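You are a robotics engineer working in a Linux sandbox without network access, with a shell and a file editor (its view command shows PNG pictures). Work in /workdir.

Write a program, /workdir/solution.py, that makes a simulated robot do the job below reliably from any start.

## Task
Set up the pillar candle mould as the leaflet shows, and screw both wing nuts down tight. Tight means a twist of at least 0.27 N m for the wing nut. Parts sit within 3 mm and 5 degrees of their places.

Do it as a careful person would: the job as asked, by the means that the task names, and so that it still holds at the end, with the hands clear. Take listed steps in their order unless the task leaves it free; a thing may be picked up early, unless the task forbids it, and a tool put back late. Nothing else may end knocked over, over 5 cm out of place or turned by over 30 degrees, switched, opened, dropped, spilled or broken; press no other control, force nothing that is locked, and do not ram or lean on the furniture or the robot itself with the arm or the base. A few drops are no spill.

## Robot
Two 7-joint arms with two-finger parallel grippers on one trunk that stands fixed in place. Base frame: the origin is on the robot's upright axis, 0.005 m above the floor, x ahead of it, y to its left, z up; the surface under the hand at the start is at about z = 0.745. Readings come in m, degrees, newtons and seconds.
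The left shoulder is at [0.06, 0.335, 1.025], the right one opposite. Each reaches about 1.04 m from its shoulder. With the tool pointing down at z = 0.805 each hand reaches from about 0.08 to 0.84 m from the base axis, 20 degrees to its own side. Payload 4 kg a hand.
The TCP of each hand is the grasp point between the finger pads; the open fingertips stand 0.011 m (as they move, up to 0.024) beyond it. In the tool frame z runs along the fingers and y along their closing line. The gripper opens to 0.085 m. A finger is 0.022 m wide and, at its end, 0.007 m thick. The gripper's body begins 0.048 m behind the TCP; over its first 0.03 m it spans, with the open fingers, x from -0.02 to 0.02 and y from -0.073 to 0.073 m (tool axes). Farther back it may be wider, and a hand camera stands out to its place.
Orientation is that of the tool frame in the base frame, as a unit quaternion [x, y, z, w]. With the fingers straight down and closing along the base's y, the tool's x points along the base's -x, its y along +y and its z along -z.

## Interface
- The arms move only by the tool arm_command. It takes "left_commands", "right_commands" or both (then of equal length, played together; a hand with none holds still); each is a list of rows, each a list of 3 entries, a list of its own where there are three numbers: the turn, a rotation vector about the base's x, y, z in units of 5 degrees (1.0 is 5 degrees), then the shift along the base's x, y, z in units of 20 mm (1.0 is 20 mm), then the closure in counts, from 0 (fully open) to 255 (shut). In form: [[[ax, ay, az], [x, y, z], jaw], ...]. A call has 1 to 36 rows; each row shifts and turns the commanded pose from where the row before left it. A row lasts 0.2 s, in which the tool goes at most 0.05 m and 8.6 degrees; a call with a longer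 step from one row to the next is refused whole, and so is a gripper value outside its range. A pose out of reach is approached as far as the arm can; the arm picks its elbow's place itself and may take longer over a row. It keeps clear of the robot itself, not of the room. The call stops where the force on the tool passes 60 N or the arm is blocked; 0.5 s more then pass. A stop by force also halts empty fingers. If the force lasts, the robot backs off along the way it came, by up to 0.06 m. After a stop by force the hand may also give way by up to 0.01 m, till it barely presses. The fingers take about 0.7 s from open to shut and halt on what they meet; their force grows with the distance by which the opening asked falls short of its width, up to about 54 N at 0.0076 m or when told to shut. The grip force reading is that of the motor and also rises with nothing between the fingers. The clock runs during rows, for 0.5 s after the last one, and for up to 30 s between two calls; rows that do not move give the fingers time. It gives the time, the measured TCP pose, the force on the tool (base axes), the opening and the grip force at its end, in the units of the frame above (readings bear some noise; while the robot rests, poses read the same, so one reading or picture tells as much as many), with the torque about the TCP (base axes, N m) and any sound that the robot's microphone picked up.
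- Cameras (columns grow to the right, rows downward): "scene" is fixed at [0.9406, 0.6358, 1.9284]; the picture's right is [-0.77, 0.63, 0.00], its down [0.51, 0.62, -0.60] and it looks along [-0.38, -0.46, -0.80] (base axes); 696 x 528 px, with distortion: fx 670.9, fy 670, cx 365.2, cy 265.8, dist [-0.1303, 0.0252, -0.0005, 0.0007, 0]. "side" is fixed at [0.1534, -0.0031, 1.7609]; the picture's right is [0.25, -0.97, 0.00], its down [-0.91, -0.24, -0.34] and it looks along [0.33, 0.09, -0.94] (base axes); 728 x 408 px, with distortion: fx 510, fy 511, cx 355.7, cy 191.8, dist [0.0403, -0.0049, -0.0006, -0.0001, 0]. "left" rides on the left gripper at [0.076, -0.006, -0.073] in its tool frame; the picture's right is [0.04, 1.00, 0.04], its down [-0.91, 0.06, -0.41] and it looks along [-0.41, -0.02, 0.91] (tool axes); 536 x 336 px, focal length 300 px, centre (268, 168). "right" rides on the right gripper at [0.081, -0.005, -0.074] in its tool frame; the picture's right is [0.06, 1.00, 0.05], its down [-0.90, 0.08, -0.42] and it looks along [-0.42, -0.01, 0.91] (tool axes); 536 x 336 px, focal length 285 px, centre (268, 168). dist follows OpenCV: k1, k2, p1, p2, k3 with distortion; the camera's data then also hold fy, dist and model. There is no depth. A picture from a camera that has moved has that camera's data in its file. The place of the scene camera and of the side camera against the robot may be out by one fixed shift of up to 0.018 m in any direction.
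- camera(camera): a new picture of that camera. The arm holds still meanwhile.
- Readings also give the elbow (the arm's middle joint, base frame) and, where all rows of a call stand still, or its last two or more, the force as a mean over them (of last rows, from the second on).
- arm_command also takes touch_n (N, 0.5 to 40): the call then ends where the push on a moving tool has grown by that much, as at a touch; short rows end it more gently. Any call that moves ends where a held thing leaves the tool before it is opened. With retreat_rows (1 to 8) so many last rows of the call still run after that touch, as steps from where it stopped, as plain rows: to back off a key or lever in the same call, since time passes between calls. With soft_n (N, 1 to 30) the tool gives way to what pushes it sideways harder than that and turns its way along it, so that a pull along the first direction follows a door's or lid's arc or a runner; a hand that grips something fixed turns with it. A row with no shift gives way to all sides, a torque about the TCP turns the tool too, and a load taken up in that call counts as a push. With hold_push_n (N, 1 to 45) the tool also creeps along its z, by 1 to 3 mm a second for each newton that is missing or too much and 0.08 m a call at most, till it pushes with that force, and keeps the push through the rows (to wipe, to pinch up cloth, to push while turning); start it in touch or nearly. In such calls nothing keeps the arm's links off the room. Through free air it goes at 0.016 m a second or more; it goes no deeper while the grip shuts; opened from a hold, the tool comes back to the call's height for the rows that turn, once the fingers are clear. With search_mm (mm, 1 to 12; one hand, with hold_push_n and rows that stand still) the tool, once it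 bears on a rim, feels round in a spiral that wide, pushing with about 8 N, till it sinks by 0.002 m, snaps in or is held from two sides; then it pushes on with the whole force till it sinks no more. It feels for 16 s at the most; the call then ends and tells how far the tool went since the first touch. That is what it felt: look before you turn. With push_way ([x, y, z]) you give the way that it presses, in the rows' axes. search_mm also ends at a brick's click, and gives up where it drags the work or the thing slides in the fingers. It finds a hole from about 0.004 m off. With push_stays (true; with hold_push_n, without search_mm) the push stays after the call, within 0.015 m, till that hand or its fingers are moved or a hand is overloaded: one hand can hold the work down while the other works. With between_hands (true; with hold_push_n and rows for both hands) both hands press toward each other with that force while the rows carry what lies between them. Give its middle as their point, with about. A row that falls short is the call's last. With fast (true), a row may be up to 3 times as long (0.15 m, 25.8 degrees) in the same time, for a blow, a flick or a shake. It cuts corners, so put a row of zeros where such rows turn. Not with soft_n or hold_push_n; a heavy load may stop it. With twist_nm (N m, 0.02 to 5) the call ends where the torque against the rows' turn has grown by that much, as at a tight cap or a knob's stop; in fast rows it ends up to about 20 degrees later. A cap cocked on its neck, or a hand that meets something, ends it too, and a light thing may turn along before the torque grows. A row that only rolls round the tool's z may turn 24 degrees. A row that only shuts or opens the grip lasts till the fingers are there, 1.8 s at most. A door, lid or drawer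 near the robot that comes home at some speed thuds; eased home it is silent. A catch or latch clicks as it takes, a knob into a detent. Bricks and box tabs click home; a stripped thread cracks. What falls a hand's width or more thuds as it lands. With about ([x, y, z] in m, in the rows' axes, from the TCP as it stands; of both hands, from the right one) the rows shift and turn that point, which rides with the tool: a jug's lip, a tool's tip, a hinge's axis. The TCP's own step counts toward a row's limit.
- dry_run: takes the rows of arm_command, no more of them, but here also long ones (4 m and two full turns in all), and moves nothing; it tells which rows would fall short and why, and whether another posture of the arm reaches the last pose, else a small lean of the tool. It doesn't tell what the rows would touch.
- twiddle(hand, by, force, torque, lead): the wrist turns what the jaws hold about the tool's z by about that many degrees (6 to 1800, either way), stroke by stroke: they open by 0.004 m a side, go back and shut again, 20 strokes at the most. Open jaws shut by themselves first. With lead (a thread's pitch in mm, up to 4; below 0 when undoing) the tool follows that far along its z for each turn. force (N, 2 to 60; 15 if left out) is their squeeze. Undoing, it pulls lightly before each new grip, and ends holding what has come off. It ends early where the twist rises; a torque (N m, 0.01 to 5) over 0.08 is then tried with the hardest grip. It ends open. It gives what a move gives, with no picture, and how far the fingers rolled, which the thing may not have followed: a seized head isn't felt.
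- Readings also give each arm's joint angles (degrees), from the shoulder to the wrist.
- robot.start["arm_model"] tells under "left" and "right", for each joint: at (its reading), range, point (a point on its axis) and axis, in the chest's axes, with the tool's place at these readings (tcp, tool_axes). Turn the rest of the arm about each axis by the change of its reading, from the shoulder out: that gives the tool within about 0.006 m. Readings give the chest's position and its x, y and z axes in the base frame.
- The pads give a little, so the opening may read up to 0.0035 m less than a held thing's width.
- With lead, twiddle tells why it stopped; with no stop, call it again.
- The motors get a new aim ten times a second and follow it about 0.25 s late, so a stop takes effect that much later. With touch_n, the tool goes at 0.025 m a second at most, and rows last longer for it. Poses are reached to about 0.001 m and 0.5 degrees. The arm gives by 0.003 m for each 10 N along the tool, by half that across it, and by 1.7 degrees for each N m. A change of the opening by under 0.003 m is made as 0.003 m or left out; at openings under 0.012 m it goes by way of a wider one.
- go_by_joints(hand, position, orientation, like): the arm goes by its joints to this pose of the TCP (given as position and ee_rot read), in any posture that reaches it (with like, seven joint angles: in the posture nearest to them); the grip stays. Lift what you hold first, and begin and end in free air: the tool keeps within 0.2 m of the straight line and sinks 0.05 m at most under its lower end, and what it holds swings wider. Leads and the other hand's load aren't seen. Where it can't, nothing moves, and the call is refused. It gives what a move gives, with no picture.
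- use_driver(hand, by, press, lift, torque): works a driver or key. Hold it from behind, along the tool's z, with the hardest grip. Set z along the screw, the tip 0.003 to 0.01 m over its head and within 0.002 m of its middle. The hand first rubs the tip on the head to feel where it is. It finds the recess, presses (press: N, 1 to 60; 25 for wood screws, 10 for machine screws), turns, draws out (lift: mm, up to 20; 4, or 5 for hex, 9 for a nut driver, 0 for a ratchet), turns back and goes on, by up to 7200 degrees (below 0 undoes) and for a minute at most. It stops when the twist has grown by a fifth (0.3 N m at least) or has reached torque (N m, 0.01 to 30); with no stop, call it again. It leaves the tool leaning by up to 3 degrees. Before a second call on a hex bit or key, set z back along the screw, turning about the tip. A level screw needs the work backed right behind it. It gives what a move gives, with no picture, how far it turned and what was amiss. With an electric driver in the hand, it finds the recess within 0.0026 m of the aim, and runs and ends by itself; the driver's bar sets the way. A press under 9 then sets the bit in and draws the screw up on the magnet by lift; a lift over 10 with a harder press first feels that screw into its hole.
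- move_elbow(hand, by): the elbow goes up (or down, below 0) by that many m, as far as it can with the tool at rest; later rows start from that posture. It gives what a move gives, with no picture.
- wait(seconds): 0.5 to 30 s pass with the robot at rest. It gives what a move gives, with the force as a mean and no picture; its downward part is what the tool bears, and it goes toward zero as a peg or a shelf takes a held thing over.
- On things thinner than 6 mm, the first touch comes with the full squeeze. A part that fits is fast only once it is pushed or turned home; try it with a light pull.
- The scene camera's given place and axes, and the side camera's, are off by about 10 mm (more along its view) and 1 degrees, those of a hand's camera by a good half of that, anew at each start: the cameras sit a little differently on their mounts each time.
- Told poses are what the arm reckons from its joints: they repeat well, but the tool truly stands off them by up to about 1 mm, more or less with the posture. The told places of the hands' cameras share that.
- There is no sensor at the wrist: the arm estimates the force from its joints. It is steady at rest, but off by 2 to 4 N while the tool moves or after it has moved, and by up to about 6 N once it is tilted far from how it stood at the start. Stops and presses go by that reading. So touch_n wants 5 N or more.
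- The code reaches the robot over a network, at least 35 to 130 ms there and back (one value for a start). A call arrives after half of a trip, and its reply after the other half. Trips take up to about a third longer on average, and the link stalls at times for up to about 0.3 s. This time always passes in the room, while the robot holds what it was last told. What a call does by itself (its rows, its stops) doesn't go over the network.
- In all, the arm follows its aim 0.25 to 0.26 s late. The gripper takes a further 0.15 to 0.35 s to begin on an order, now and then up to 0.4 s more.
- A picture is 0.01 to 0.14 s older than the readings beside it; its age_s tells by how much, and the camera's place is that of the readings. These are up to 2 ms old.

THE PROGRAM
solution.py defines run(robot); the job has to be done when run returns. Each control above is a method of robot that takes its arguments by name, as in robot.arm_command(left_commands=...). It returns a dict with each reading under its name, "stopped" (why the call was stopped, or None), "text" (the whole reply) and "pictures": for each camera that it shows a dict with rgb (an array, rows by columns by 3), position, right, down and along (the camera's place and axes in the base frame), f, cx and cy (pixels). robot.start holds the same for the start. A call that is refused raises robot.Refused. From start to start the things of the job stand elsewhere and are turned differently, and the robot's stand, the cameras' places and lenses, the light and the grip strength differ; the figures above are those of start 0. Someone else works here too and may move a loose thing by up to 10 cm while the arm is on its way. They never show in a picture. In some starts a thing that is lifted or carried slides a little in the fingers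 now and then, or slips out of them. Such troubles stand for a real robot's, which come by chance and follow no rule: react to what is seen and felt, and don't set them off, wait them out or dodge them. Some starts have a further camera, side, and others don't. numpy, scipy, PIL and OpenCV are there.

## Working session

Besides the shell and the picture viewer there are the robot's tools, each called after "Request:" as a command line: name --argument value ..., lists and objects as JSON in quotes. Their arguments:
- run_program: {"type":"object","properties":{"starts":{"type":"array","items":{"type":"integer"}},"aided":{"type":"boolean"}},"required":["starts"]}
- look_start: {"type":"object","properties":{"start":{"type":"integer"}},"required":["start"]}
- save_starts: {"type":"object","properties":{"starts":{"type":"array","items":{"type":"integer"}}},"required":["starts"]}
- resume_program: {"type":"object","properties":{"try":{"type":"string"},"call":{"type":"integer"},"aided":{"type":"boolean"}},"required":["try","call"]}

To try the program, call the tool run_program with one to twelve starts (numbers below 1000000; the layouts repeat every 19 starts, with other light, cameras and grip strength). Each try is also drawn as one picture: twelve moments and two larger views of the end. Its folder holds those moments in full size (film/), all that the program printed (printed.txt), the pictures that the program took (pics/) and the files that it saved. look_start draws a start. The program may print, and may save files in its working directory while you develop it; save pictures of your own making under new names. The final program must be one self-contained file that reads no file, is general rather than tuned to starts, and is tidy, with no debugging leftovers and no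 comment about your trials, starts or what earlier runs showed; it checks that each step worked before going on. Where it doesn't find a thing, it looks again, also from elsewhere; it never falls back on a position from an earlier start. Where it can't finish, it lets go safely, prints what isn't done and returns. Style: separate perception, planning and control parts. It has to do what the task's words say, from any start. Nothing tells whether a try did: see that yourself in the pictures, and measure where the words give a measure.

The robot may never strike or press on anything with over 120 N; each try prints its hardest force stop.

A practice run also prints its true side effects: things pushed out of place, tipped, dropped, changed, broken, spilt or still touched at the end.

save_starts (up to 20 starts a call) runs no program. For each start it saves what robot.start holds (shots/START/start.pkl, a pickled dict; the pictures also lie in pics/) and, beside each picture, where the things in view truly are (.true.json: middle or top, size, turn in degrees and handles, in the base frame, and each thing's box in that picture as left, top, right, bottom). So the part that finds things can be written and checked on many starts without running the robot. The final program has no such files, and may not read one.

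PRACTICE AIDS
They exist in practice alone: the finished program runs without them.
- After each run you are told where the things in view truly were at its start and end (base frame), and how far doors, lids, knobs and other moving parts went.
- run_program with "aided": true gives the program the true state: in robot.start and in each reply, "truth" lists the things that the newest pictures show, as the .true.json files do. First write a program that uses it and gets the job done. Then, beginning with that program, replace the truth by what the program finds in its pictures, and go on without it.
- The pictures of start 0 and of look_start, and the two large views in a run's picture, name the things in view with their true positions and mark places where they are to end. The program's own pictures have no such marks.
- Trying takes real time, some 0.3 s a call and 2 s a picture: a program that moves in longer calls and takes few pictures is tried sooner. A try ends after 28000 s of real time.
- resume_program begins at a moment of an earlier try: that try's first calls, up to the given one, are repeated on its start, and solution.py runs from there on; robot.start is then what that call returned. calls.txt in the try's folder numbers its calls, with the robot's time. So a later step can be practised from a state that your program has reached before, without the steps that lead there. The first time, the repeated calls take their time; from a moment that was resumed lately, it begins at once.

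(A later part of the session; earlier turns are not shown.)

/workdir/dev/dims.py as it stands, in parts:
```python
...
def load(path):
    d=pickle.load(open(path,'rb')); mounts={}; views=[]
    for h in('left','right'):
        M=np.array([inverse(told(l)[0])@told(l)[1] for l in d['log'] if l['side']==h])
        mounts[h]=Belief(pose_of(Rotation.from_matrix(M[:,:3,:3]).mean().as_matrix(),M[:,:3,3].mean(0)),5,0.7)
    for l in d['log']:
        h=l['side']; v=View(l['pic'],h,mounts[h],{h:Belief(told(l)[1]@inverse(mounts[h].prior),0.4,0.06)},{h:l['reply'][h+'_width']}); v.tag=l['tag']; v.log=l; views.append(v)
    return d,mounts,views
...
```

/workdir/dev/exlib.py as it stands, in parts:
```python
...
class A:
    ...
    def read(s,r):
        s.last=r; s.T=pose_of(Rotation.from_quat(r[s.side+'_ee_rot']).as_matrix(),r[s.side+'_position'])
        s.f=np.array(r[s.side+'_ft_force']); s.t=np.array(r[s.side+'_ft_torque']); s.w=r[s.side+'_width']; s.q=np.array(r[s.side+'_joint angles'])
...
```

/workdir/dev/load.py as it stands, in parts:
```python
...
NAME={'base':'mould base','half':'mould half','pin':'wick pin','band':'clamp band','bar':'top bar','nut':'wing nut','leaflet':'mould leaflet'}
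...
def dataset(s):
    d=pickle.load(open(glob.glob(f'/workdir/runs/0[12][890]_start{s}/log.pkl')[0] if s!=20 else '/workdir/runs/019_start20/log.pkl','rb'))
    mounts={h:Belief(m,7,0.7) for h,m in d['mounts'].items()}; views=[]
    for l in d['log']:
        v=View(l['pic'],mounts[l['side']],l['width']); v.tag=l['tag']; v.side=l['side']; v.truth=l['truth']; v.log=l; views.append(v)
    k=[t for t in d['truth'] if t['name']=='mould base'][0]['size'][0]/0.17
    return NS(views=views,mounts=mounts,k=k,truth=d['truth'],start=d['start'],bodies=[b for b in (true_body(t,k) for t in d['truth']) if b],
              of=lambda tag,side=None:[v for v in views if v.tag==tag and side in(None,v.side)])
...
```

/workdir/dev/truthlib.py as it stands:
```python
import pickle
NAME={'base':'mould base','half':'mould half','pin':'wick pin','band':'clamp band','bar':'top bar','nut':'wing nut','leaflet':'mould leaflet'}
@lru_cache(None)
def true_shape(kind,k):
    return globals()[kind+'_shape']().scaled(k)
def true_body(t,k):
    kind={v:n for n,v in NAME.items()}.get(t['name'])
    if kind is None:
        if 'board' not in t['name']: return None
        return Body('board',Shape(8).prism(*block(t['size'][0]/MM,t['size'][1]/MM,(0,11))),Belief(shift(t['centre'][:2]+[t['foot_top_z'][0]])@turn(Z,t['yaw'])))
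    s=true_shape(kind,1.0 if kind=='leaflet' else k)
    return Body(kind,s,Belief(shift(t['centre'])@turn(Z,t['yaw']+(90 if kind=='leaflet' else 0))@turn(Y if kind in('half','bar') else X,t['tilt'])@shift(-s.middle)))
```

```bash
cd /workdir && ls dev runs view | head -120; cat dev/exlib.py | head -120; cat dev/ex4.py
```

```text
dev:
cal
dims.json
dims.py
ex1.py
ex2.py
ex3.py
ex4.py
exlib.py
gather.py
gather2.py
lib0.py
load.py
mk.sh
mont.py
ortho.py
par.sh
src
truth.py
truthlib.py

runs:
003_start12
004_start14
005_start23
005_start27
006_start23
006_start27
007_start1
008_start20
008_start21
009_start20
010_start20
011_start20
012_start20
013_start20
014_start20
015_start20
016_start20
017_start20
018_start19
018_start26
019_start20
019_start21
019_start22
019_start23
019_start24
019_start25
019_start27
019_start28
019_start29
020_start30
020_start31
020_start32
020_start33
020_start34
020_start35
020_start36
020_start37

view:
a.png
b.png
c.png
import pickle,time
np.set_printoptions(precision=2,suppress=True,linewidth=200)
DOWN=turn(Y,180)
def tipof(w): return (11+np.sqrt(57.15**2-(w/2-5)**2)-43.1)*MM
def jawof(w): return float(np.clip((85.2-w)/0.336,0,255))
class A:
    def __init__(s,robot,side):
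        s.robot,s.side=robot,side; s.read(robot.start); s.jaw=jawof(s.w/MM) if robot.start[side+'_grip_force']<5 else 255; s.C=s.T.copy()
        c=robot.camera(camera=side)['pictures'][side]
        s.mount=inverse(s.T)@pose_of(Rotation.from_matrix(np.c_[c['right'],c['down'],c['along']]).as_matrix(),c['position'])
        m=robot.start.get('arm_model') or MODEL
        s.k=Kinematics(m[side],np.array(robot.start['chest position']))
    def read(s,r):
        s.last=r; s.T=pose_of(Rotation.from_quat(r[s.side+'_ee_rot']).as_matrix(),r[s.side+'_position'])
        s.f=np.array(r[s.side+'_ft_force']); s.t=np.array(r[s.side+'_ft_torque']); s.w=r[s.side+'_width']; s.q=np.array(r[s.side+'_joint angles'])
    def say(s,tag,full=False):
        print(f"{s.last['clock']:6.1f} {s.side} {tag}: p",s.T[:3,3]/MM,'err',s.err(s.C),'f',s.f,'t',s.t,'w',s.w,'g',s.last[s.side+'_grip_force'],s.last['stopped'])
        if full: print('     TEXT',[l for l in s.last['text'].split('\n') if not l.startswith(('left_','right_','chest','clock','truth'))], [k for k in s.last if not k.startswith(('left_','right_','chest'))])
    def send(s,rows,**k):
        r=s.robot.arm_command(**{s.side+'_commands':rows},**k); s.read(r); return r
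    def go(s,T,step=0.04,ang=8,**k):
        d=T[:3,3]-s.C[:3,3]; w=Rotation.from_matrix(T[:3,:3]@s.C[:3,:3].T).as_rotvec(degrees=True)
        n=max(1,int(np.ceil(max(np.linalg.norm(d)/step,np.linalg.norm(w)/ang))))
        rows=[[list(w/n/5),list(d/n/0.02),s.jaw]]*n; s.C=T.copy()
        for i in range(0,n,36):
            r=s.send(rows[i:i+36],**k)
            if r['stopped']: s.say('STOP',1); s.C=s.T.copy(); break
        return r
    def by(s,v,**k): return s.go(shift(v)@s.C,**k)
    def still(s,n=3,**k):
        r=s.send([[[0,0,0],[0,0,0],s.jaw]]*n,**k); return r
    def err(s,T):
        return np.r_[(s.T[:3,3]-T[:3,3])*1000,Rotation.from_matrix(s.T[:3,:3]@T[:3,:3].T).as_rotvec(degrees=True)]
    def cost(s,Ts):
        q,c,e=s.k.postures(Ts); c=c+abs(q-s.q).max(-1)/200+np.where(e[...,1]>0.45,np.inf,0); c[np.isnan(c)]=np.inf
        return q,c
    def jump(s,T):
        q,c=s.cost([T])
        if not np.isfinite(c.min()): print('NO REACH'); return False
        q=q[:,c.argmin()]
        try: r=s.robot.go_by_joints(hand=s.side,position=list(T[:3,3]),orientation=list(Rotation.from_matrix(T[:3,:3]).as_quat()),like=list(q[0]))
        except s.robot.Refused as e: print('REFUSED',e); return False
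        s.read(r); s.C=T.copy()
        if r['stopped']: s.say('JUMPSTOP',1); s.C=s.T.copy()
        return True
    def grip(s,w):
        s.jaw=jawof(w); s.still(1); s.say(f'grip {w:.1f}')
    def eye(s,target,az,el,dist):
        a=heading(az)*np.cos(np.radians(el))-Z*np.sin(np.radians(el)); r=heading(az+90)
        return pose_of(np.c_[r,np.cross(a,r),a],target-a*dist)@turn(X,-5)@inverse(s.mount)
    def shoot(s,tag=''):
        r=s.robot.camera(camera=s.side)
        LOG.append(dict(tag=tag,side=s.side,pic=r['pictures'][s.side],reply={k:v for k,v in s.last.items() if k!='pictures'},cam={k:v for k,v in r.items() if k!='pictures'}))
        pickle.dump(dict(log=LOG,start=s.robot.start),open('log.pkl','wb'))
        return r.get('truth',[])
    def tell(s,name,tag=''):
        T=[t for t in s.shoot(tag) if t['name']==name]
        for t in T: print('   TRUE',tag,name,t['centre'],t['yaw'],t['tilt'],t['foot_top_z'],{k:v for k,v in t.items() if k not in('name','centre','yaw','tilt','foot_top_z','size','box')})
        return T
    def up(s,z=1.03): s.go(shift(Z*max(0,z-s.C[2,3]))@s.C)
    def over(s,T,z=1.03):
        s.up(z); return s.jump(shift(Z*(z-T[2,3]))@T)
    def park(a): a.up(); a.jump(shift([0.32,0.3,1.1] if a.side=='left' else [0.32,-0.45,1.1])@turn(Z,25 if a.side=='left' else -10)@DOWN)
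    def best(s,pairs):
        c=[s.cost([p[0]])[1].min()+s.cost([p[1]])[1].min() for p in pairs]; return pairs[int(np.argmin(c))]
LOG=[]
def run(robot):
    R=A(robot,'right')
    def tell():
        T=R.shoot(); print('   ',[(t['name'],t['centre'],t['yaw'],t['tilt']) for t in T if t['name'] in('mould base','wing nut') and t['centre'][1]>-0.2])
    R.grip(46); R.send([[[0,0,4.5],[0,0,0],R.jaw]]*8); R.C=about(R.C[:3,3],turn(Z,180))@R.C
    R.grip(0); R.say('shut'); R.by(-Z*0.025,step=0.003); R.say('push'); tell()
    for i in range(14):
        r=R.send([[[0,0,-0.6],[0,0,0],R.jaw]]*2); R.say('step',bool(r['stopped'] or r.get('heard')))
        ts=[R.t[2]]
        for j in range(3): R.still(1); ts.append(R.t[2])
        r=robot.wait(seconds=0.5); R.read(r); ts.append(R.t[2]); print('    ',np.array(ts)); tell()
    print(r['text'][:1500])
```

```bash
cd /workdir && cat /tmp/t.py /tmp/t4.py dev/par.sh; cat dev/ex2.py dev/ex3.py; grep -h -o "stopped[^\n]*" -r runs/*/printed.txt | sort | uniq -c | sort -rn | head
```

```text
exec(open('/workdir/dev/load.py').read())
def main():
  for s in map(int,sys.argv[1:]):
    D=calibrated(s); V=D.of('survey'); table=Table(V,D.z)
    lf,ag=find_leaflet(V,D.base); txt=f'{s}'
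    kit=make_kit(D.scale); known=[D.base,lf]
    if os.environ.get('B'): V=D.of('board')
    for name in ('band','bar','half','half','pin','sticks','nut','nut'):
        t0=time.time()
        if name=='sticks':
            st,ag=find_sticks(V,table.wood,known); known.append(st); txt+=f' | st {ag:.2f} {(st.middle-table.wood.middle)[0]/MM:.0f}'; continue
        K=kit[name]; C=search(K,K.lies[:2] if name=='nut' else K.lies[:1],V,table,known,table.top&~Plan.footprint([lf]))
        if not C: txt+=f' | {name} none'; continue
        e=lambda b:min(np.linalg.norm(b.middle-t.middle) for t in D.true(name))/MM
        wrong=max([a for a,b in C if e(b)>15],default=0)
        txt+=f' | {name} {C[0][0]:.2f}/{wrong:.2f} {e(C[0][1]):.0f} {time.time()-t0:.0f}s'; known.append(C[0][1])
    print(txt.replace('0.','.'),flush=True)
if os.environ.get('P'):
    import cProfile,pstats; cProfile.run('main()','/tmp/prof'); pstats.Stats('/tmp/prof').sort_stats('tottime').print_stats(14)
else: main()
exec(open('/workdir/dev/load.py').read())
for s in map(int,sys.argv[1:]):
    D=calibrated(s); S=D.of('survey'); table=Table(S,D.z); kit=make_kit(D.scale); K=kit['nut']; txt=f'{s}'
    known=[D.base]
    for n in('band','bar'): known.append(search(kit[n],kit[n].lies[:1],D.of('board','right'),table,known,Plan.footprint([table.wood])|Plan.around(D.true(n)[-1].middle,0.1))[0][1])
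    known.append(find_sticks(S,table.wood,known)[0])
    for i in (0,1):
        V=D.of('nut')[2*i:2*i+2]; t0=time.time(); p=D.true('nut')[i].middle
        t=min([t for v in V for t in v.truth if t['name']=='wing nut'],key=lambda t:np.linalg.norm(t['centre']-p))
        C=search(K,K.lies,V,table,known,Plan.around(np.array(t['centre']),0.012))
        if not C: txt+=' | none'; cv2.imwrite(f'/tmp/n{s}_{i}.png',np.hstack([cv2.resize(draw(v,[true_body(t,D.k)],size=190,pad=12),(190,190)) for v in V])); continue
        m,b=C[0]; same=lambda c:angle_between(c.pose[:3,2],b.pose[:3,2])<20
        txt+=f" | {m:.2f}/{max([a for a,c in C if not same(c)],default=0):.2f} ag {agreement(V,b,known):.2f} e{np.round((b.middle-t['centre'])/MM,1)} tilt {tilt_of(b.pose):.0f}/{t['tilt']} roll {np.degrees(np.arcsin(abs(b.pose[2,0]))):.0f} {time.time()-t0:.0f}s"
        im=np.hstack([cv2.resize(draw(v,[b],size=190,pad=12,others=known),(190,190)) for v in V]); cv2.putText(im,f'{s} {m:.2f}',(2,14),0,.5,(255,0,255),2); cv2.imwrite(f'/tmp/n{s}_{i}.png',im)
    print(txt.replace('0.','.'),flush=True)
#!/bin/bash
# usage: par.sh script [starts...]
export OMP_NUM_THREADS=1 OPENBLAS_NUM_THREADS=1
f=$1; shift; S=(${@:-$(seq 19 37)}); n=$(( (${#S[@]}+1)/2 ))
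python3 $f ${S[@]:0:$n} > /tmp/p1.txt 2>&1 & python3 $f ${S[@]:$n} > /tmp/p2.txt 2>&1; wait; cat /tmp/p1.txt /tmp/p2.txt | sed -E 's/ +/ /g; s/\[ /[/g; s/ \]/]/g'
def run(robot):
    L,R=A(robot,'left'),A(robot,'right'); k=0.9765; m=k*MM; zb=0.762
    def upright(c,yaw,tilt,alpha,lean,spot):
        P=shift(c)@turn(Z,yaw)@turn(X,tilt)@shift(-Z*11*m); u=heading(yaw-90); a=np.radians(alpha)
        z=-Z*np.cos(a)-u*np.sin(a); x=u*np.cos(a)-Z*np.sin(a)
        G=pose_of(np.c_[x,np.cross(z,x),z],apply(P,Z*16*m))@shift([-0.004,0,-tipof(38)+0.003])
        R.over(G,0.95); R.grip(48); R.go(shift(Z*0.012)@G); R.tell('wing nut','pre')
        R.go(shift(-Z*0.006)@G,step=0.002,touch_n=6); print('touch at',(R.T[:3,3]-G[:3,3])/MM); R.still(); R.say('rest')
        R.by(Z*0.0018); R.say('up'); R.grip(30); R.tell('wing nut','held'); H=inverse(R.T)@P
        R.by(Z*0.03,step=0.01); R.tell('wing nut','lifted')
        a=np.radians(lean); u=heading(35); z=-Z*np.cos(a)+u*np.sin(a); x=u*np.cos(a)+Z*np.sin(a)
        D=pose_of(np.c_[x,np.cross(z,x),z]); D=shift(np.array(spot)-(D@H)[:3,3])@D; print('residual',tilt_of(D@H),R.cost([D])[1].min())
        R.over(D,0.93); R.go(shift(Z*0.015)@D); R.say('above'); R.go(shift(-Z*0.003)@D,step=0.002,touch_n=6); print('touch at',(R.T[:3,3]-D[:3,3])/MM); R.tell('wing nut','down')
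        robot.camera(camera='scene')
        R.grip(50); R.still(); R.tell('wing nut','free'); R.go(R.C@shift(-Z*0.03),step=0.01); R.up(0.9); R.tell('wing nut','away')
    upright([0.441,-0.384,0.768],-98,114,22,70,[0.45,-0.3,zb])
def run(robot):
    L,R=A(robot,'left'),A(robot,'right'); k=0.9765; m=k*MM; zb=0.762
    B=shift([0.5173,-0.042,0.7505])@turn(Z,-172)
    P=shift([0.451,-0.3,zb])@turn(Z,125); G=shift(Z*(6*m+tipof(38)))@turn(Z,90)@DOWN
    p,_=R.best([(P@turn(Z,a)@G,)*2 for a in (0,180)])
    R.over(p,0.98); R.grip(50); R.go(shift(Z*0.03)@p); R.go(p,step=0.01); R.grip(30); R.by(Z*0.03); R.tell('wing nut','lifted')
    ds=[B@shift([62*m,0,131*m])@turn(Z,a)@G for a in range(0,360,15)]
    q=R.k.solve(ds)[0]; d=ds[np.nanargmin(abs(q[:,6]+100))]
    R.over(d,0.98); R.go(shift(Z*0.008)@d); R.tell('wing nut','hover'); R.say('hover'); print(R.q)
    R.go(shift(-Z*0.008)@d,step=0.002,touch_n=6); print('touch at',(R.T[:3,3]-d[:3,3])/MM); R.tell('wing nut','touch')
    for i in range(4):
        R.send([[[0,0,-3],[0,0,0],R.jaw]]*3,hold_push_n=5); R.say('turn',1); print(R.q); R.tell('wing nut','turn')
    R.grip(48); R.tell('wing nut','free')
     88 stopped i
     22 stopped', 'text', 'clock', "right joi
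     15 stopped', 'text', 'clock', "left joi
      3 stopped (left ha
      2 stopped', 'text', 'clock', 'stops so far', 'fi
      2 stopped (right ha
      1 stopped', 'text', 'clock', 'stops so far', 'stopped (right ha
      1 stopped', 'text', 'clock', 'right ha
      1 stopped', 'text', 'clock', 'heard', 'stopped (left ha
```

View /workdir/start0/pics/000_scene.png

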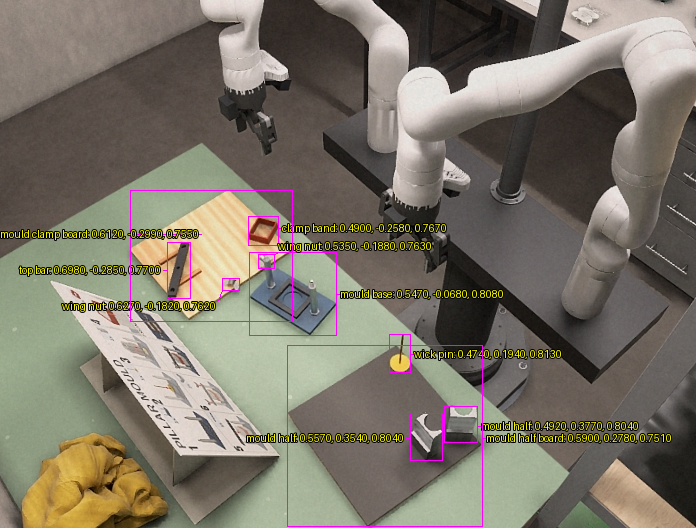

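```bash
cd /workdir && grep -h "TEXT" -r runs/*/printed.txt | sed -E 's/[0-9]+\.?[0-9]*/#/g' | cut -c1-420 | sort | uniq -c | sort -rn | head -20; cat dev/ex1.py | head -60; cat dev/mk.sh; cat dev/mont.py
```

```text
     12      TEXT ["left joints allow a turn about the tool's z of: [#, -#]", "stopped in row # (left hand): the force on the tool changed by as much as was asked; the commanded pose now lies on the row's line, as far along as the tool got"] ['stopped', 'text', 'clock', "left joints allow a turn about the tool's z of", 'stopped in row # (left hand)', 'truth', 'pictures']
     10      TEXT ["right joints allow a turn about the tool's z of: [#, -#]", "stopped in row # (right hand): the force on the tool changed by as much as was asked; the commanded pose now lies on the row's line, as far along as the tool got"] ['stopped', 'text', 'clock', "right joints allow a turn about the tool's z of", 'stopped in row # (right hand)', 'truth', 'pictures']
      5      TEXT ["right joints allow a turn about the tool's z of: [#, -#]", 'stops so far: #, the hardest at # N', 'stopped in row # (right hand): the torque grew by the amount asked; the commanded pose is now the measured one'] ['stopped', 'text', 'clock', "right joints allow a turn about the tool's z of", 'stops so far', 'stopped in row # (right hand)', 'truth', 'pictures']
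      4      TEXT ["right joints allow a turn about the tool's z of: [#, -#]", 'stops so far: #, the hardest at # N'] ['stopped', 'text', 'clock', "right joints allow a turn about the tool's z of", 'stops so far', 'truth', 'pictures']
      3      TEXT ["left joints allow a turn about the tool's z of: [#, -#]"] ['stopped', 'text', 'clock', "left joints allow a turn about the tool's z of", 'truth', 'pictures']
      2      TEXT ['stops so far: #, the hardest at # N', 'fingers rolled: #', 'strokes: #'] ['stopped', 'text', 'clock', 'stops so far', 'fingers rolled', 'strokes', 'truth', 'pictures']
      1      TEXT ['stops so far: #, the hardest at # N', 'stopped (right hand): the force on the tool passed its limit at # N (the readings are from after the stop); the commanded pose is now the measured one'] ['stopped', 'text', 'clock', 'stops so far', 'stopped (right hand)', 'truth', 'pictures']
      1      TEXT ['right hand out of reach, approached as far as the arm can: row # (row #: joint #, # at its end (# is at the shoulder); short by # m and # degrees)', "right joints allow a turn about the tool's z of: [#, -#]", 'stops so far: #, the hardest at # N'] ['stopped', 'text', 'clock', 'right hand out of reach, approached as far as the arm can', "right joints allow a turn about the tool's z of", 'stops so far', 'tr
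      1      TEXT ['heard: thud', 'stopped (left hand): the held thing left the tool; the commanded pose is now the measured one'] ['stopped', 'text', 'clock', 'heard', 'stopped (left hand)', 'truth', 'pictures']
      1      TEXT ["right joints allow a turn about the tool's z of: [#, -#]"] ['stopped', 'text', 'clock', "right joints allow a turn about the tool's z of", 'truth', 'pictures']
      1      TEXT ["right joints allow a turn about the tool's z of: [#, -#]", 'stops so far: #, the hardest at # N', "stopped in row # (right hand): the force on the tool changed by as much as was asked; the commanded pose now lies on the row's line, as far along as the tool got"] ['stopped', 'text', 'clock', "right joints allow a turn about the tool's z of", 'stops so far', 'stopped in row # (right hand)', 'truth', 'pictur
      1      TEXT ["right joints allow a turn about the tool's z of: [#, -#]", "stopped in row # (right hand): the force on the tool changed by as much as was asked (hand on the other arm); the commanded pose now lies on the row's line, as far along as the tool got"] ['stopped', 'text', 'clock', "right joints allow a turn about the tool's z of", 'stopped in row # (right hand)', 'truth', 'pictures']
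def run(robot):
    L,R=A(robot,'left'),A(robot,'right')
    T=robot.start['truth']; g=lambda n:[t for t in T if t['name']==n]
    foot=lambda t:shift(t['centre'][:2]+[t['foot_top_z'][0]])@turn(Z,t['yaw'])
    b=g('mould base')[0]; k=b['size'][0]/0.170; m=k*MM; B=foot(b); print(k,b)
    R.park()
    def carry(a,name,P,Gs,Ds,w,squeeze,drop):
        p,d=a.best([(P@G,D@G) for G in Gs for D in Ds])
        a.over(p); a.grip(w+16); a.go(shift(Z*0.04)@p); a.tell(name,'pre'); a.go(p,step=0.01); a.grip(w-squeeze); a.by(Z*0.03,step=.01); a.tell(name,'lifted'); a.say('lift')
        a.over(d,1.02); a.go(shift(Z*drop)@d); a.tell(name,'hover'); a.say('hover')
        a.go(shift(-Z*0.006)@d,step=0.004,touch_n=7); print('   short by',(a.T[:3,3]-d[:3,3])/MM); a.say('down',1); a.tell(name,'down'); return d
    def leave(a,name,w):
        a.grip(w+10); a.tell(name,'free'); a.by(Z*0.05,step=.01); a.up(); a.tell(name,'away')
    carry(L,'wick pin',foot(g('wick pin')[0]),[shift(Z*(100*m+tipof(4)))@turn(Z,a)@DOWN for a in range(0,360,45)],[B@shift(Z*8*m)@turn(Z,a) for a in range(0,360,45)],4,4,0.02)
    leave(L,'wick pin',4)
    for t,yaw in zip(g('mould half'),(0,180)):
        carry(L,'mould half',foot(t)@shift(-X*14*m),[shift(X*12*m+Z*(70*m+tipof(49)))@turn(Z,a)@DOWN for a in (0,180)],[B@turn(Z,yaw)@shift(Z*12*m+X*0.5*MM)],50*k,10,0.02)
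        leave(L,'mould half',50*k)
    L.park()
    d=carry(R,'clamp band',foot(g('clamp band')[0]),[shift(Z*(15*m+tipof(56)))@turn(Z,a)@DOWN for a in (0,180)],[B@turn(Z,a)@shift(Z*57*m) for a in (0,180)],57*k,5,0.07)
    leave(R,'clamp band',57*k)
    d=carry(R,'top bar',foot(g('top bar')[0]),[shift(Z*(-2*m+tipof(20)))@turn(Z,a)@DOWN for a in (0,180)],[B@turn(Z,a)@shift(Z*112*m) for a in (0,180)],20*k,10,0.03)
    leave(R,'top bar',20*k)
    for t in g('wing nut'):
        P=R.eye(np.array(t['centre']),0,88,0.14); R.over(P,0.95); R.go(P); R.tell('wing nut','nut')
    R.up()
#!/bin/bash
cd /workdir; cat dev/src/a_geometry.py dev/src/e_kinematics.py dev/exlib.py dev/$1.py > solution.py
import sys,cv2,numpy as np
def mont(files,out,cols=2,scale=1.0,label=True):
    ims=[]
    for f in files:
        im=cv2.imread(f) if isinstance(f,str) else f
        im=cv2.resize(im,None,fx=scale,fy=scale,interpolation=cv2.INTER_CUBIC if scale>1 else cv2.INTER_AREA)
        if label and isinstance(f,str): cv2.putText(im,f[-38:],(4,14),0,0.45,(0,255,255),1)
        ims.append(im)
    h=max(i.shape[0] for i in ims);w=max(i.shape[1] for i in ims)
    rows=(len(ims)+cols-1)//cols
    M=np.zeros((rows*h,cols*w,3),np.uint8)
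    for k,i in enumerate(ims):
        M[k//cols*h:k//cols*h+i.shape[0],k%cols*w:k%cols*w+i.shape[1]]=i
    cv2.imwrite(out,M)
if __name__=='__main__':
    mont(sys.argv[4:],sys.argv[1],int(sys.argv[2]),float(sys.argv[3]))
```

```bash
cd /workdir && cat > /tmp/lay.py <<'E'
exec(open('/workdir/dev/load.py').read())
for s in range(19,38):
    d=pickle.load(open(glob.glob(f'/workdir/runs/0[12][890]_start{s}/log.pkl')[0] if s!=20 else '/workdir/runs/019_start20/log.pkl','rb'))
    T={}
    for t in d['start']['truth']: T.setdefault(t['name'],[]).append(t)
    print(s,' | '.join(f"{n.split()[-1]} "+';'.join(f"{t['centre'][0]:.2f},{t['centre'][1]:.2f} y{t['yaw']} t{t.get('tilt')}" for t in v) for n,v in T.items() if n in NAME.values() and 'leaf' not in n).replace('0.','.'), '|', [n for n in T if n not in NAME.values() and 'board' not in n])
E
python3 /tmp/lay.py
```

```text
19 base .55,-.07 y105.0 t0 | pin .47,.19 y-152.0 t0 | half .49,.38 y47.0 t0;.56,.35 y-4.0 t0 | band .49,-.26 y121.0 t0 | bar .70,-.28 y48.0 t0 | nut .54,-.19 y-172.0 t97;.63,-.18 y124.0 t122 | []
20 base .52,-.04 y-172.0 t0 | pin .64,.30 y12.0 t0 | half .42,.14 y107.0 t0;.65,.20 y118.0 t0 | band .38,-.26 y-147.0 t0 | bar .57,-.35 y-85.0 t0 | nut .50,-.44 y14.0 t114;.44,-.38 y-98.0 t114 | []
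21 base .55,.14 y-145.0 t0 | pin .53,.47 y166.0 t0 | half .39,.37 y97.0 t0;.54,.34 y14.0 t0 | band .45,-.13 y146.0 t0 | bar .63,-.14 y-9.0 t0 | nut .46,-.25 y-106.0 t114;.53,-.25 y7.0 t114 | []
22 base .54,-.13 y72.0 t0 | pin .66,.14 y87.0 t0 | half .53,.19 y35.0 t0;.50,.10 y-12.0 t0 | band .42,-.28 y124.0 t0 | bar .58,-.40 y42.0 t0 | nut .63,-.43 y93.0 t129;.51,-.40 y-23.0 t114 | []
23 base .46,-.01 y-151.0 t0 | pin .54,.37 y-9.0 t0 | half .42,.24 y13.0 t0;.43,.41 y145.0 t0 | band .44,-.27 y76.0 t0 | bar .56,-.30 y-157.0 t7 | nut .36,-.29 y82.0 t114;.61,-.34 y13.0 t93 | []
24 base .64,.13 y149.0 t0 | pin .46,.27 y93.0 t0 | half .57,.49 y-93.0 t0;.50,.37 y-168.0 t0 | band .47,-.12 y-22.0 t0 | bar .68,-.14 y-94.0 t0 | nut .64,-.26 y-5.0 t114;.58,-.12 y-13.0 t114 | []
25 base .49,.05 y114.0 t0 | pin .38,.38 y-74.0 t0 | half .40,.23 y104.0 t0;.52,.20 y-116.0 t0 | band .48,-.38 y-9.0 t0 | bar .61,-.25 y-73.0 t0 | nut .57,-.38 y103.0 t97;.51,-.15 y152.0 t142 | []
26 base .61,-.10 y161.0 t0 | pin .68,.16 y-101.0 t0 | half .53,.29 y-38.0 t0;.62,.02 y-2.0 t90 | band .49,-.43 y35.0 t0 | bar .63,-.37 y-91.0 t0 | nut .59,-.22 y41.0 t86;.40,-.43 y78.0 t88 | []
27 base .52,-.14 y16.0 t0 | pin .56,.17 y5.0 t0 | half .56,.06 y-48.0 t0;.43,.24 y-98.0 t0 | band .35,-.44 y147.0 t0 | bar .56,-.37 y86.0 t0 | nut .44,-.29 y-143.0 t114;.42,-.41 y-134.0 t114 | []
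28 base .58,.15 y-164.0 t0 | pin .41,.51 y102.0 t0 | half .52,.48 y-84.0 t0;.58,.33 y-119.0 t0 | band .45,-.23 y61.0 t0 | bar .68,-.18 y-76.0 t0 | nut .47,-.16 y169.0 t114;.57,-.16 y99.0 t114 | []
29 base .44,-.04 y-10.0 t0 | pin .40,.14 y-162.0 t0 | half .52,.19 y-33.0 t0;.57,.32 y44.0 t0 | band .40,-.23 y133.0 t0 | bar .50,-.34 y24.0 t6 | nut .43,-.47 y-2.0 t114;.52,-.24 y-87.0 t140 | []
30 base .44,-.15 y-122.0 t0 | pin .39,.24 y26.0 t0 | half .60,.15 y-2.0 t0;.37,.13 y44.0 t0 | band .52,-.33 y-98.0 t0 | bar .55,-.46 y-137.0 t6 | nut .39,-.41 y49.0 t97;.43,-.50 y15.0 t114 | []
31 base .58,-.04 y15.0 t0 | pin .66,.27 y163.0 t0 | half .56,.33 y-63.0 t0;.53,.27 y14.0 t0 | band .56,-.22 y127.0 t0 | bar .63,-.33 y-4.0 t6 | nut .44,-.42 y-11.0 t114;.46,-.22 y-17.0 t97 | []
32 base .52,-.13 y-99.0 t0 | pin .53,.10 y24.0 t0 | half .48,.24 y143.0 t0;.39,.11 y-132.0 t0 | band .39,-.38 y-65.0 t0 | bar .59,-.37 y-86.0 t0 | nut .38,-.28 y63.0 t114;.48,-.53 y173.0 t114 | []
33 base .53,.07 y-46.0 t0 | pin .58,.43 y77.0 t0 | half .68,.35 y179.0 t0;.46,.40 y154.0 t0 | band .44,-.28 y35.0 t0 | bar .64,-.22 y-77.0 t0 | nut .45,-.10 y-18.0 t97;.60,-.10 y-163.0 t114 | []
34 base .46,-.01 y.0 t0 | pin .61,.25 y158.0 t0 | half .40,.25 y19.0 t0;.51,.23 y-6.0 t0 | band .45,-.30 y-15.0 t0 | bar .59,-.33 y-99.0 t0 | nut .56,-.21 y153.0 t119;.54,-.43 y-8.0 t114 | []
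35 base .59,-.10 y166.0 t0 | pin .77,.28 y131.0 t0 | half .76,.10 y169.0 t0;.65,.14 y157.0 t0 | band .52,-.29 y-142.0 t0 | bar .71,-.32 y95.0 t0 | nut .63,-.40 y115.0 t114;.67,-.40 y-111.0 t114 | []
36 base .63,-.06 y4.0 t0 | pin .75,.29 y-15.0 t0 | half .68,.14 y-69.0 t0;.58,.32 y-23.0 t0 | band .47,-.40 y173.0 t0 | bar .64,-.36 y-103.0 t0 | nut .42,-.31 y7.0 t0;.67,-.40 y-129.0 t96 | []
37 base .53,-.01 y53.0 t0 | pin .40,.18 y-38.0 t0 | half .44,.33 y116.0 t0;.56,.19 y-168.0 t0 | band .45,-.45 y-23.0 t14 | bar .65,-.31 y-91.0 t0 | nut .52,-.45 y-87.0 t88;.55,-.33 y-171.0 t114 | []
```

```bash
cd /workdir && sed -n 1,16p runs/019_start21/calls.txt | cut -c1-250; grep -n -i -B3 -A3 "left the tool" runs/008_start21/printed.txt | cut -c1-260; grep -E "TRUE (pre|lifted|hover)" runs/008_start21/printed.txt | cut -c1-160; for r in 014 015 016 017; do echo == $r; cut -c1-200 runs/${r}_start20/printed.txt | grep -v TEXT | head -14; done
```

```text
1 0.1 s camera
2 0.1 s camera
3 8.0 s go_by_joints
4 8.8 s arm_command
5 8.8 s camera
6 16.4 s go_by_joints
7 17.2 s arm_command
8 17.2 s camera
9 19.6 s go_by_joints
10 20.4 s arm_command
11 20.4 s camera
12 23.3 s go_by_joints
13 25.6 s go_by_joints
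14 26.3 s arm_command
15 26.4 s camera
16 28.8 s go_by_joints
   TRUE pre wick pin [0.53, 0.468, 0.816] 166.0 0 [0.759, 0.873] {}
   TRUE lifted wick pin [0.53, 0.469, 0.847] 166.0 0 [0.789, 0.904] {}
   TRUE hover wick pin [0.552, 0.136, 0.832] 80.0 0 [0.775, 0.89] {}
   TRUE pre mould half [0.392, 0.373, 0.807] 97.0 0 [0.759, 0.856] {}
   TRUE pre mould half [0.542, 0.336, 0.807] 140.0 0 [0.759, 0.856] {}
   TRUE lifted mould half [0.392, 0.373, 0.837] 97.0 0 [0.789, 0.886] {}
   TRUE lifted mould half [0.542, 0.336, 0.807] 140.0 0 [0.759, 0.856] {}
   TRUE hover mould half [0.54, 0.127, 0.826] -145.0 0 [0.777, 0.874] {}
   TRUE hover mould half [0.542, 0.336, 0.807] 140.0 0 [0.759, 0.856] {}
   TRUE pre mould half [0.54, 0.128, 0.808] -145.0 0 [0.76, 0.857] {}
   TRUE pre mould half [0.542, 0.336, 0.807] 140.0 0 [0.759, 0.856] {}
   TRUE lifted mould half [0.54, 0.128, 0.808] -145.0 0 [0.76, 0.857] {}
   TRUE lifted mould half [0.542, 0.336, 0.838] 140.0 0 [0.789, 0.886] {}
   TRUE hover mould half [0.54, 0.128, 0.808] -145.0 0 [0.76, 0.857] {}
   TRUE hover mould half [0.563, 0.144, 0.828] 35.0 0 [0.779, 0.876] {}
   TRUE pre clamp band [0.446, -0.133, 0.77] 146.0 0 [0.759, 0.78] {}
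   TRUE lifted clamp band [0.446, -0.133, 0.8] 146.0 0 [0.789, 0.811] {}
   TRUE hover clamp band [0.552, 0.137, 0.884] 35.0 0 [0.873, 0.894] {}
   TRUE pre top bar [0.627, -0.139, 0.772] -90.0 0 [0.767, 0.776] {}
   TRUE lifted top bar [0.627, -0.139, 0.802] -90.0 0 [0.797, 0.807] {}
   TRUE hover top bar [0.552, 0.136, 0.892] -145.0 0 [0.887, 0.897] {}
== 014
 363.4 right level: p [454.7 -48.5 897.1] err [-0.23  0.28 -0.1  -0.06 -0.25  0.  ] f [0.2 0.3 1.4] t [-0.07 -0.13 -0.14] w 0.0464 g 0.1 None
 364.8 right grip 0.0: p [454.6 -48.6 897.5] err [-0.33  0.18  0.3  -0.05 -0.41 -0.09] f [1.  0.3 1.5] t [ 0.02  0.29 -0.13] w 0.0376 g 72.9 None
 365.9 right shut: p [454.8 -48.5 897.5] err [-0.13  0.28  0.3   0.03 -0.32  0.  ] f [ 1.4  1.8 -0.1] t [-0.21  0.45 -0.08] w 0.0376 g 72.6 None
 368.0 right push: p [455.1 -48.5 897.2] err [ 0.17  0.28 -0.    0.25 -0.06  0.  ] f [-5.  -2.9 22.4] t [ 0.09 -0.13 -0.28] w 0.0376 g 72.6 None
    [('mould base', [0.516, -0.046, 0.814], -177.0, 0), ('wing nut', [0.456, -0.049, 0.88], -171.0, 0)]
 369.8 right turned: p [455.4 -48.3 896.9] err [ 0.47  0.48 -0.3   0.48  0.04 -5.52] f [-6.4 -1.2 23.4] t [-0.02 -0.65 -0.09] w 0.0376 g 72.4 None
    [('mould base', [0.516, -0.046, 0.814], -177.0, 0), ('wing nut', [0.456, -0.049, 0.88], -176.0, 0)]
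 371.5 right turned: p [455.4 -48.1 896.6] err [  0.47   0.68  -0.6    0.4    0.11 -11.44] f [-7.5 -0.4 23.1] t [-0.12 -0.9   0.04] w 0.0376 g 72.9 None
    [('mould base', [0.516, -0.046, 0.814], -177.0, 0), ('wing nut', [0.456, -0.049, 0.88], 178.0, 0)]
 373.1 right turned: p [455.6 -47.9 896.2] err [  0.67   0.88  -1.     0.22   0.26 -17.2 ] f [-8.1  1.2 28.9] t [-0.61 -0.02  0.47] w 0.0376 g 72.7 None
    [('mould base', [0.516, -0.046, 0.814], -178.0, 0), ('wing nut', [0.456, -0.049, 0.88], 173.0, 0)]
 374.7 right turned: p [456.  -47.3 895.9] err [  1.07   1.48  -1.3    0.33   0.03 -22.98] f [-1.2 -0.5 26.2] t [-0.12  0.74  0.49] w 0.0376 g 72.6 None
    [('mould base', [0.516, -0.047, 0.814], -179.0, 0), ('wing nut', [0.456, -0.048, 0.88], 167.0, 0)]
 376.3 right turned: p [456.5 -46.9 895.5] err [  1.57   1.88  -1.7    0.4    0.12 -29.19] f [-5.8  3.2 24.1] t [-0.61 -0.9   0.4 ] w 0.0376 g 72.6 None
== 015
 355.3 right level: p [455.6 -48.8 897.6] err [ 0.43 -0.19  0.1  -0.25 -0.07 -0.32] f [-0.3  0.7 -1.2] t [ 0.   -0.15  0.04] w 0.0464 g 0.1 None
[  3.1  45.7 -57.9  90.   41.1  68.   13.8]
 356.9 right grip 0.0: p [454.4 -48.3 896.7] err [-0.77  0.31 -0.8  -0.4   0.1  -0.16] f [-3.6  1.5  0.7] t [-0.16 -0.26  0.07] w 0.0376 g 73.0 None
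 358.1 right shut: p [454.4 -48.3 896.7] err [-0.77  0.31 -0.8  -0.4   0.1  -0.16] f [-3.5  1.6  0.6] t [-0.17 -0.24  0.07] w 0.0376 g 72.8 None
 358.9 right push: p [454.4 -48.3 896.7] err [-0.77  0.31  0.7  -0.4   0.1  -0.16] f [-3.9  1.1  2.4] t [-0.17 -0.24  0.07] w 0.0376 g 72.7 None
 359.6 right push: p [454.4 -48.3 896.7] err [-0.77  0.31  2.2  -0.4   0.1  -0.16] f [-4.5  0.4  6. ] t [-0.19 -0.18  0.07] w 0.0376 g 73.2 None
 360.3 right push: p [454.4 -48.3 896.7] err [-0.77  0.31  3.7  -0.4   0.1  -0.16] f [-4.9 -0.1  8. ] t [-0.18 -0.17  0.07] w 0.0376 g 73.2 None
 361.1 right push: p [454.4 -48.3 896.7] err [-0.77  0.31  5.2  -0.4   0.1  -0.16] f [-5.4 -1.  11.9] t [-0.18 -0.11  0.07] w 0.0376 g 72.6 None
 361.8 right push: p [454.4 -48.3 896.7] err [-0.77  0.31  6.7  -0.4   0.1  -0.16] f [-5.7 -1.2 13.8] t [-0.2  -0.09  0.06] w 0.0376 g 72.7 None
 362.6 right push: p [454.4 -48.3 896.7] err [-0.77  0.31  8.2  -0.4   0.1  -0.16] f [-6.4 -2.1 17.7] t [-0.21 -0.05  0.08] w 0.0376 g 72.4 None
 363.3 right push: p [454.4 -48.3 896.7] err [-0.77  0.31  9.7  -0.24  0.09 -0.16] f [-6.7 -2.5 19.4] t [-0.2  -0.04  0.06] w 0.0376 g 72.7 None
 364.1 right push: p [454.4 -48.3 896.7] err [-0.77  0.31 11.2  -0.24  0.09 -0.16] f [-7.3 -3.5 23.5] t [-0.2   0.01  0.08] w 0.0376 g 72.5 None
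 364.8 right push: p [454.4 -48.3 896.6] err [-0.77  0.31 12.6  -0.24  0.09 -0.16] f [-7.5 -3.8 25.3] t [-0.21  0.04  0.06] w 0.0376 g 72.8 None
 365.6 right push: p [454.4 -48.3 896.6] err [-0.77  0.31 14.1  -0.24  0.09 -0.16] f [-8.2 -4.7 29.2] t [-0.22  0.07  0.07] w 0.0376 g 72.9 None
== 016
 379.7 right grip 46.0: p [454.8 -45.8 896.4] err [ 0.7  -0.1   0.4  -0.07 -0.09 -0.16] f [ 0.2  1.6 -1. ] t [-0.13 -0.16  0.04] w 0.0461 g 0.1 None
 384.3 right grip 0.0: p [454.2 -45.6 896.4] err [ 0.1   0.1   0.4   0.25 -0.04  0.25] f [-2.   0.9 -1.3] t [-0.23 -0.21 -0.11] w 0.0376 g 72.9 None
 384.3 right shut: p [454.2 -45.6 896.4] err [ 0.1   0.1   0.4   0.25 -0.04  0.25] f [-2.   0.9 -1.3] t [-0.23 -0.21 -0.11] w 0.0376 g 72.9 None
 386.1 right push: p [454.2 -45.5 896.4] err [ 0.1   0.2  17.4   0.09 -0.07  0.09] f [-4.9 -5.6 31.2] t [-0.38  0.16 -0.02] w 0.0376 g 72.7 None
    [('mould base', [0.515, -0.04, 0.814], -173.0, 0), ('wing nut', [0.455, -0.047, 0.88], -162.0, 0)]
 387.1 right step: p [454.3 -45.5 896.4] err [ 0.2   0.2  17.4   0.09 -0.07 -3.44] f [-3.1 -6.3 29.3] t [-0.32  0.34  0.14] w 0.0376 g 72.6 None
    [('mould base', [0.515, -0.04, 0.814], -173.0, 0), ('wing nut', [0.455, -0.047, 0.88], -166.0, 0)]
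 388.1 right step: p [454.4 -45.4 896.4] err [ 0.3   0.3  17.4   0.18 -0.14 -7.27] f [-4.5 -6.2 35.2] t [-0.67  0.29  0.26] w 0.0376 g 72.7 None
    [('mould base', [0.515, -0.04, 0.814], -173.0, 0), ('wing nut', [0.455, -0.047, 0.88], -170.0, 0)]
 389.1 right step: p [454.5 -45.4 896.3] err [  0.4    0.3   17.3    0.11  -0.24 -11.33] f [-4.  -6.4 32.9] t [-0.31  0.64  0.3 ] w 0.0376 g 72.4 None
    [('mould base', [0.515, -0.04, 0.814], -173.0, 0), ('wing nut', [0.455, -0.047, 0.88], -174.0, 0)]
 390.1 right step: p [454.6 -45.3 896.2] err [  0.5    0.4   17.2    0.11  -0.24 -15.15] f [-5.6 -7.  32.8] t [-0.18  0.02  0.43] w 0.0376 g 72.6 None
    [('mould base', [0.515, -0.04, 0.814], -173.0, 0), ('wing nut', [0.455, -0.047, 0.88], -177.0, 0)]
 391.1 right step: p [454.8 -44.8 896.1] err [  0.7    0.9   17.1    0.29  -0.38 -19.04] f [-2.3 -5.3 30. ] t [-0.39  0.53  0.28] w 0.0376 g 73.3 None
== 017
 379.7 right grip 46.0: p [455.1 -45.8 896.1] err [ 1.  -0.1  0.1  0.   0.   0. ] f [-0.5  1.3  0.3] t [-0.11 -0.28  0.09] w 0.0461 g 0.1 None
 384.8 right grip 0.0: p [454.1 -45.9 895.9] err [ 0.   -0.2  -0.1   0.29  0.21  0.25] f [-2.6  1.7 -0.9] t [-0.22 -0.81 -0.07] w 0.0376 g 72.4 None
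 384.8 right shut: p [454.1 -45.9 895.9] err [ 0.   -0.2  -0.1   0.29  0.21  0.25] f [-2.6  1.7 -0.9] t [-0.22 -0.81 -0.07] w 0.0376 g 72.4 None
 387.1 right push: p [454.1 -45.8 895.9] err [ 0.   -0.1  24.9   0.23  0.12  0.25] f [-5.2 -8.  47.9] t [-0.45  0.51 -0.17] w 0.0376 g 72.6 None
    [('mould base', [0.515, -0.04, 0.814], -173.0, 0), ('wing nut', [0.455, -0.047, 0.88], -162.0, 0)]
 388.1 right step: p [454.2 -45.7 895.9] err [ 0.1   0.   24.9   0.16  0.02 -5.48] f [-5.3 -8.5 49.1] t [-0.4   0.31  0.21] w 0.0376 g 72.5 None
     [0.21 0.08 0.05 0.05 0.01]
    [('mould base', [0.515, -0.04, 0.814], -173.0, 0), ('wing nut', [0.455, -0.047, 0.88], -168.0, 0)]
 392.4 right step: p [454.3 -45.6 895.8] err [  0.2    0.1   24.8    0.02  -0.17 -11.01] f [-4.3 -8.1 47.6] t [-0.54  0.43  0.33] w 0.0376 g 72.0 None
     [ 0.33  0.32  0.06  0.   -0.02]
    [('mould base', [0.515, -0.04, 0.814], -173.0, 0), ('wing nut', [0.455, -0.047, 0.88], -174.0, 0)]
 396.7 right step: p [454.6 -45.4 895.8] err [  0.5    0.3   24.8    0.04  -0.33 -17.01] f [ -5.3 -10.2  47.1] t [-0.16  0.52  0.31] w 0.0376 g 72.7 None
     [ 0.31 -0.17  0.47  0.44  0.13]
    [('mould base', [0.515, -0.04, 0.814], -173.0, 0), ('wing nut', [0.455, -0.047, 0.88], -180.0, 0)]
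```

```bash
cd /workdir && grep -l "dev/cal" /tmp/*.py; cat $(grep -l "dev/cal" /tmp/*.py | head -1); ls runs/019_start21 runs/019_start21/pics | head -20; cat runs/019_start21/pics/$(ls runs/019_start21/pics | grep json | head -1) | cut -c1-600; df -h /workdir | tail -1
```

```text
/tmp/t3.py
import pickle,numpy as np
np.set_printoptions(precision=2,suppress=True,linewidth=200)
O=np.array([pickle.load(open(f'/workdir/dev/cal/{s}.pkl','rb'))['out'] for s in range(19,38)])
for n,a,b in(('3 views',0,4),('3+pads',4,8),('4 views',8,12),('4+pads',12,16),('tip 3',16,22),('tip 3p',22,28),('tip 4',28,34)): print(n,'mean',O[:,a:b].mean(0),'sd',O[:,a:b].std(0),'max',abs(O[:,a:b]).max(0))
print(O[:,-1])
runs/019_start21:
calls.txt
film
film.png
log.pkl
pics
printed.txt
solution.py

runs/019_start21/pics:
000_left.json
000_left.png
000_right.json
000_right.png
000_scene.json
000_scene.png
000_side.json
000_side.png
001_left.json
001_left.png
{"position": [0.4057, 0.2548, 1.0894], "right": [-0.0896, 0.9957, 0.0247], "down": [0.913, 0.0722, 0.4015], "along": [0.398, 0.0585, -0.9155], "f": 276.0, "cx": 268.0, "cy": 168.0, "age_s": 0.021}
/dev/vda        252G  2.6G   79G   4% /
```

```bash
cd /workdir && grep -l "calibrate(" /tmp/*.py; for f in $(grep -l "calibrate(" /tmp/*.py | head -2); do echo == $f; cat $f | cut -c1-260; done; ls runs/019_start21/pics | tail -8
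```

```text
103_right.json
103_right.png
106_right.json
106_right.png
110_right.json
110_right.png
113_right.json
113_right.png
```

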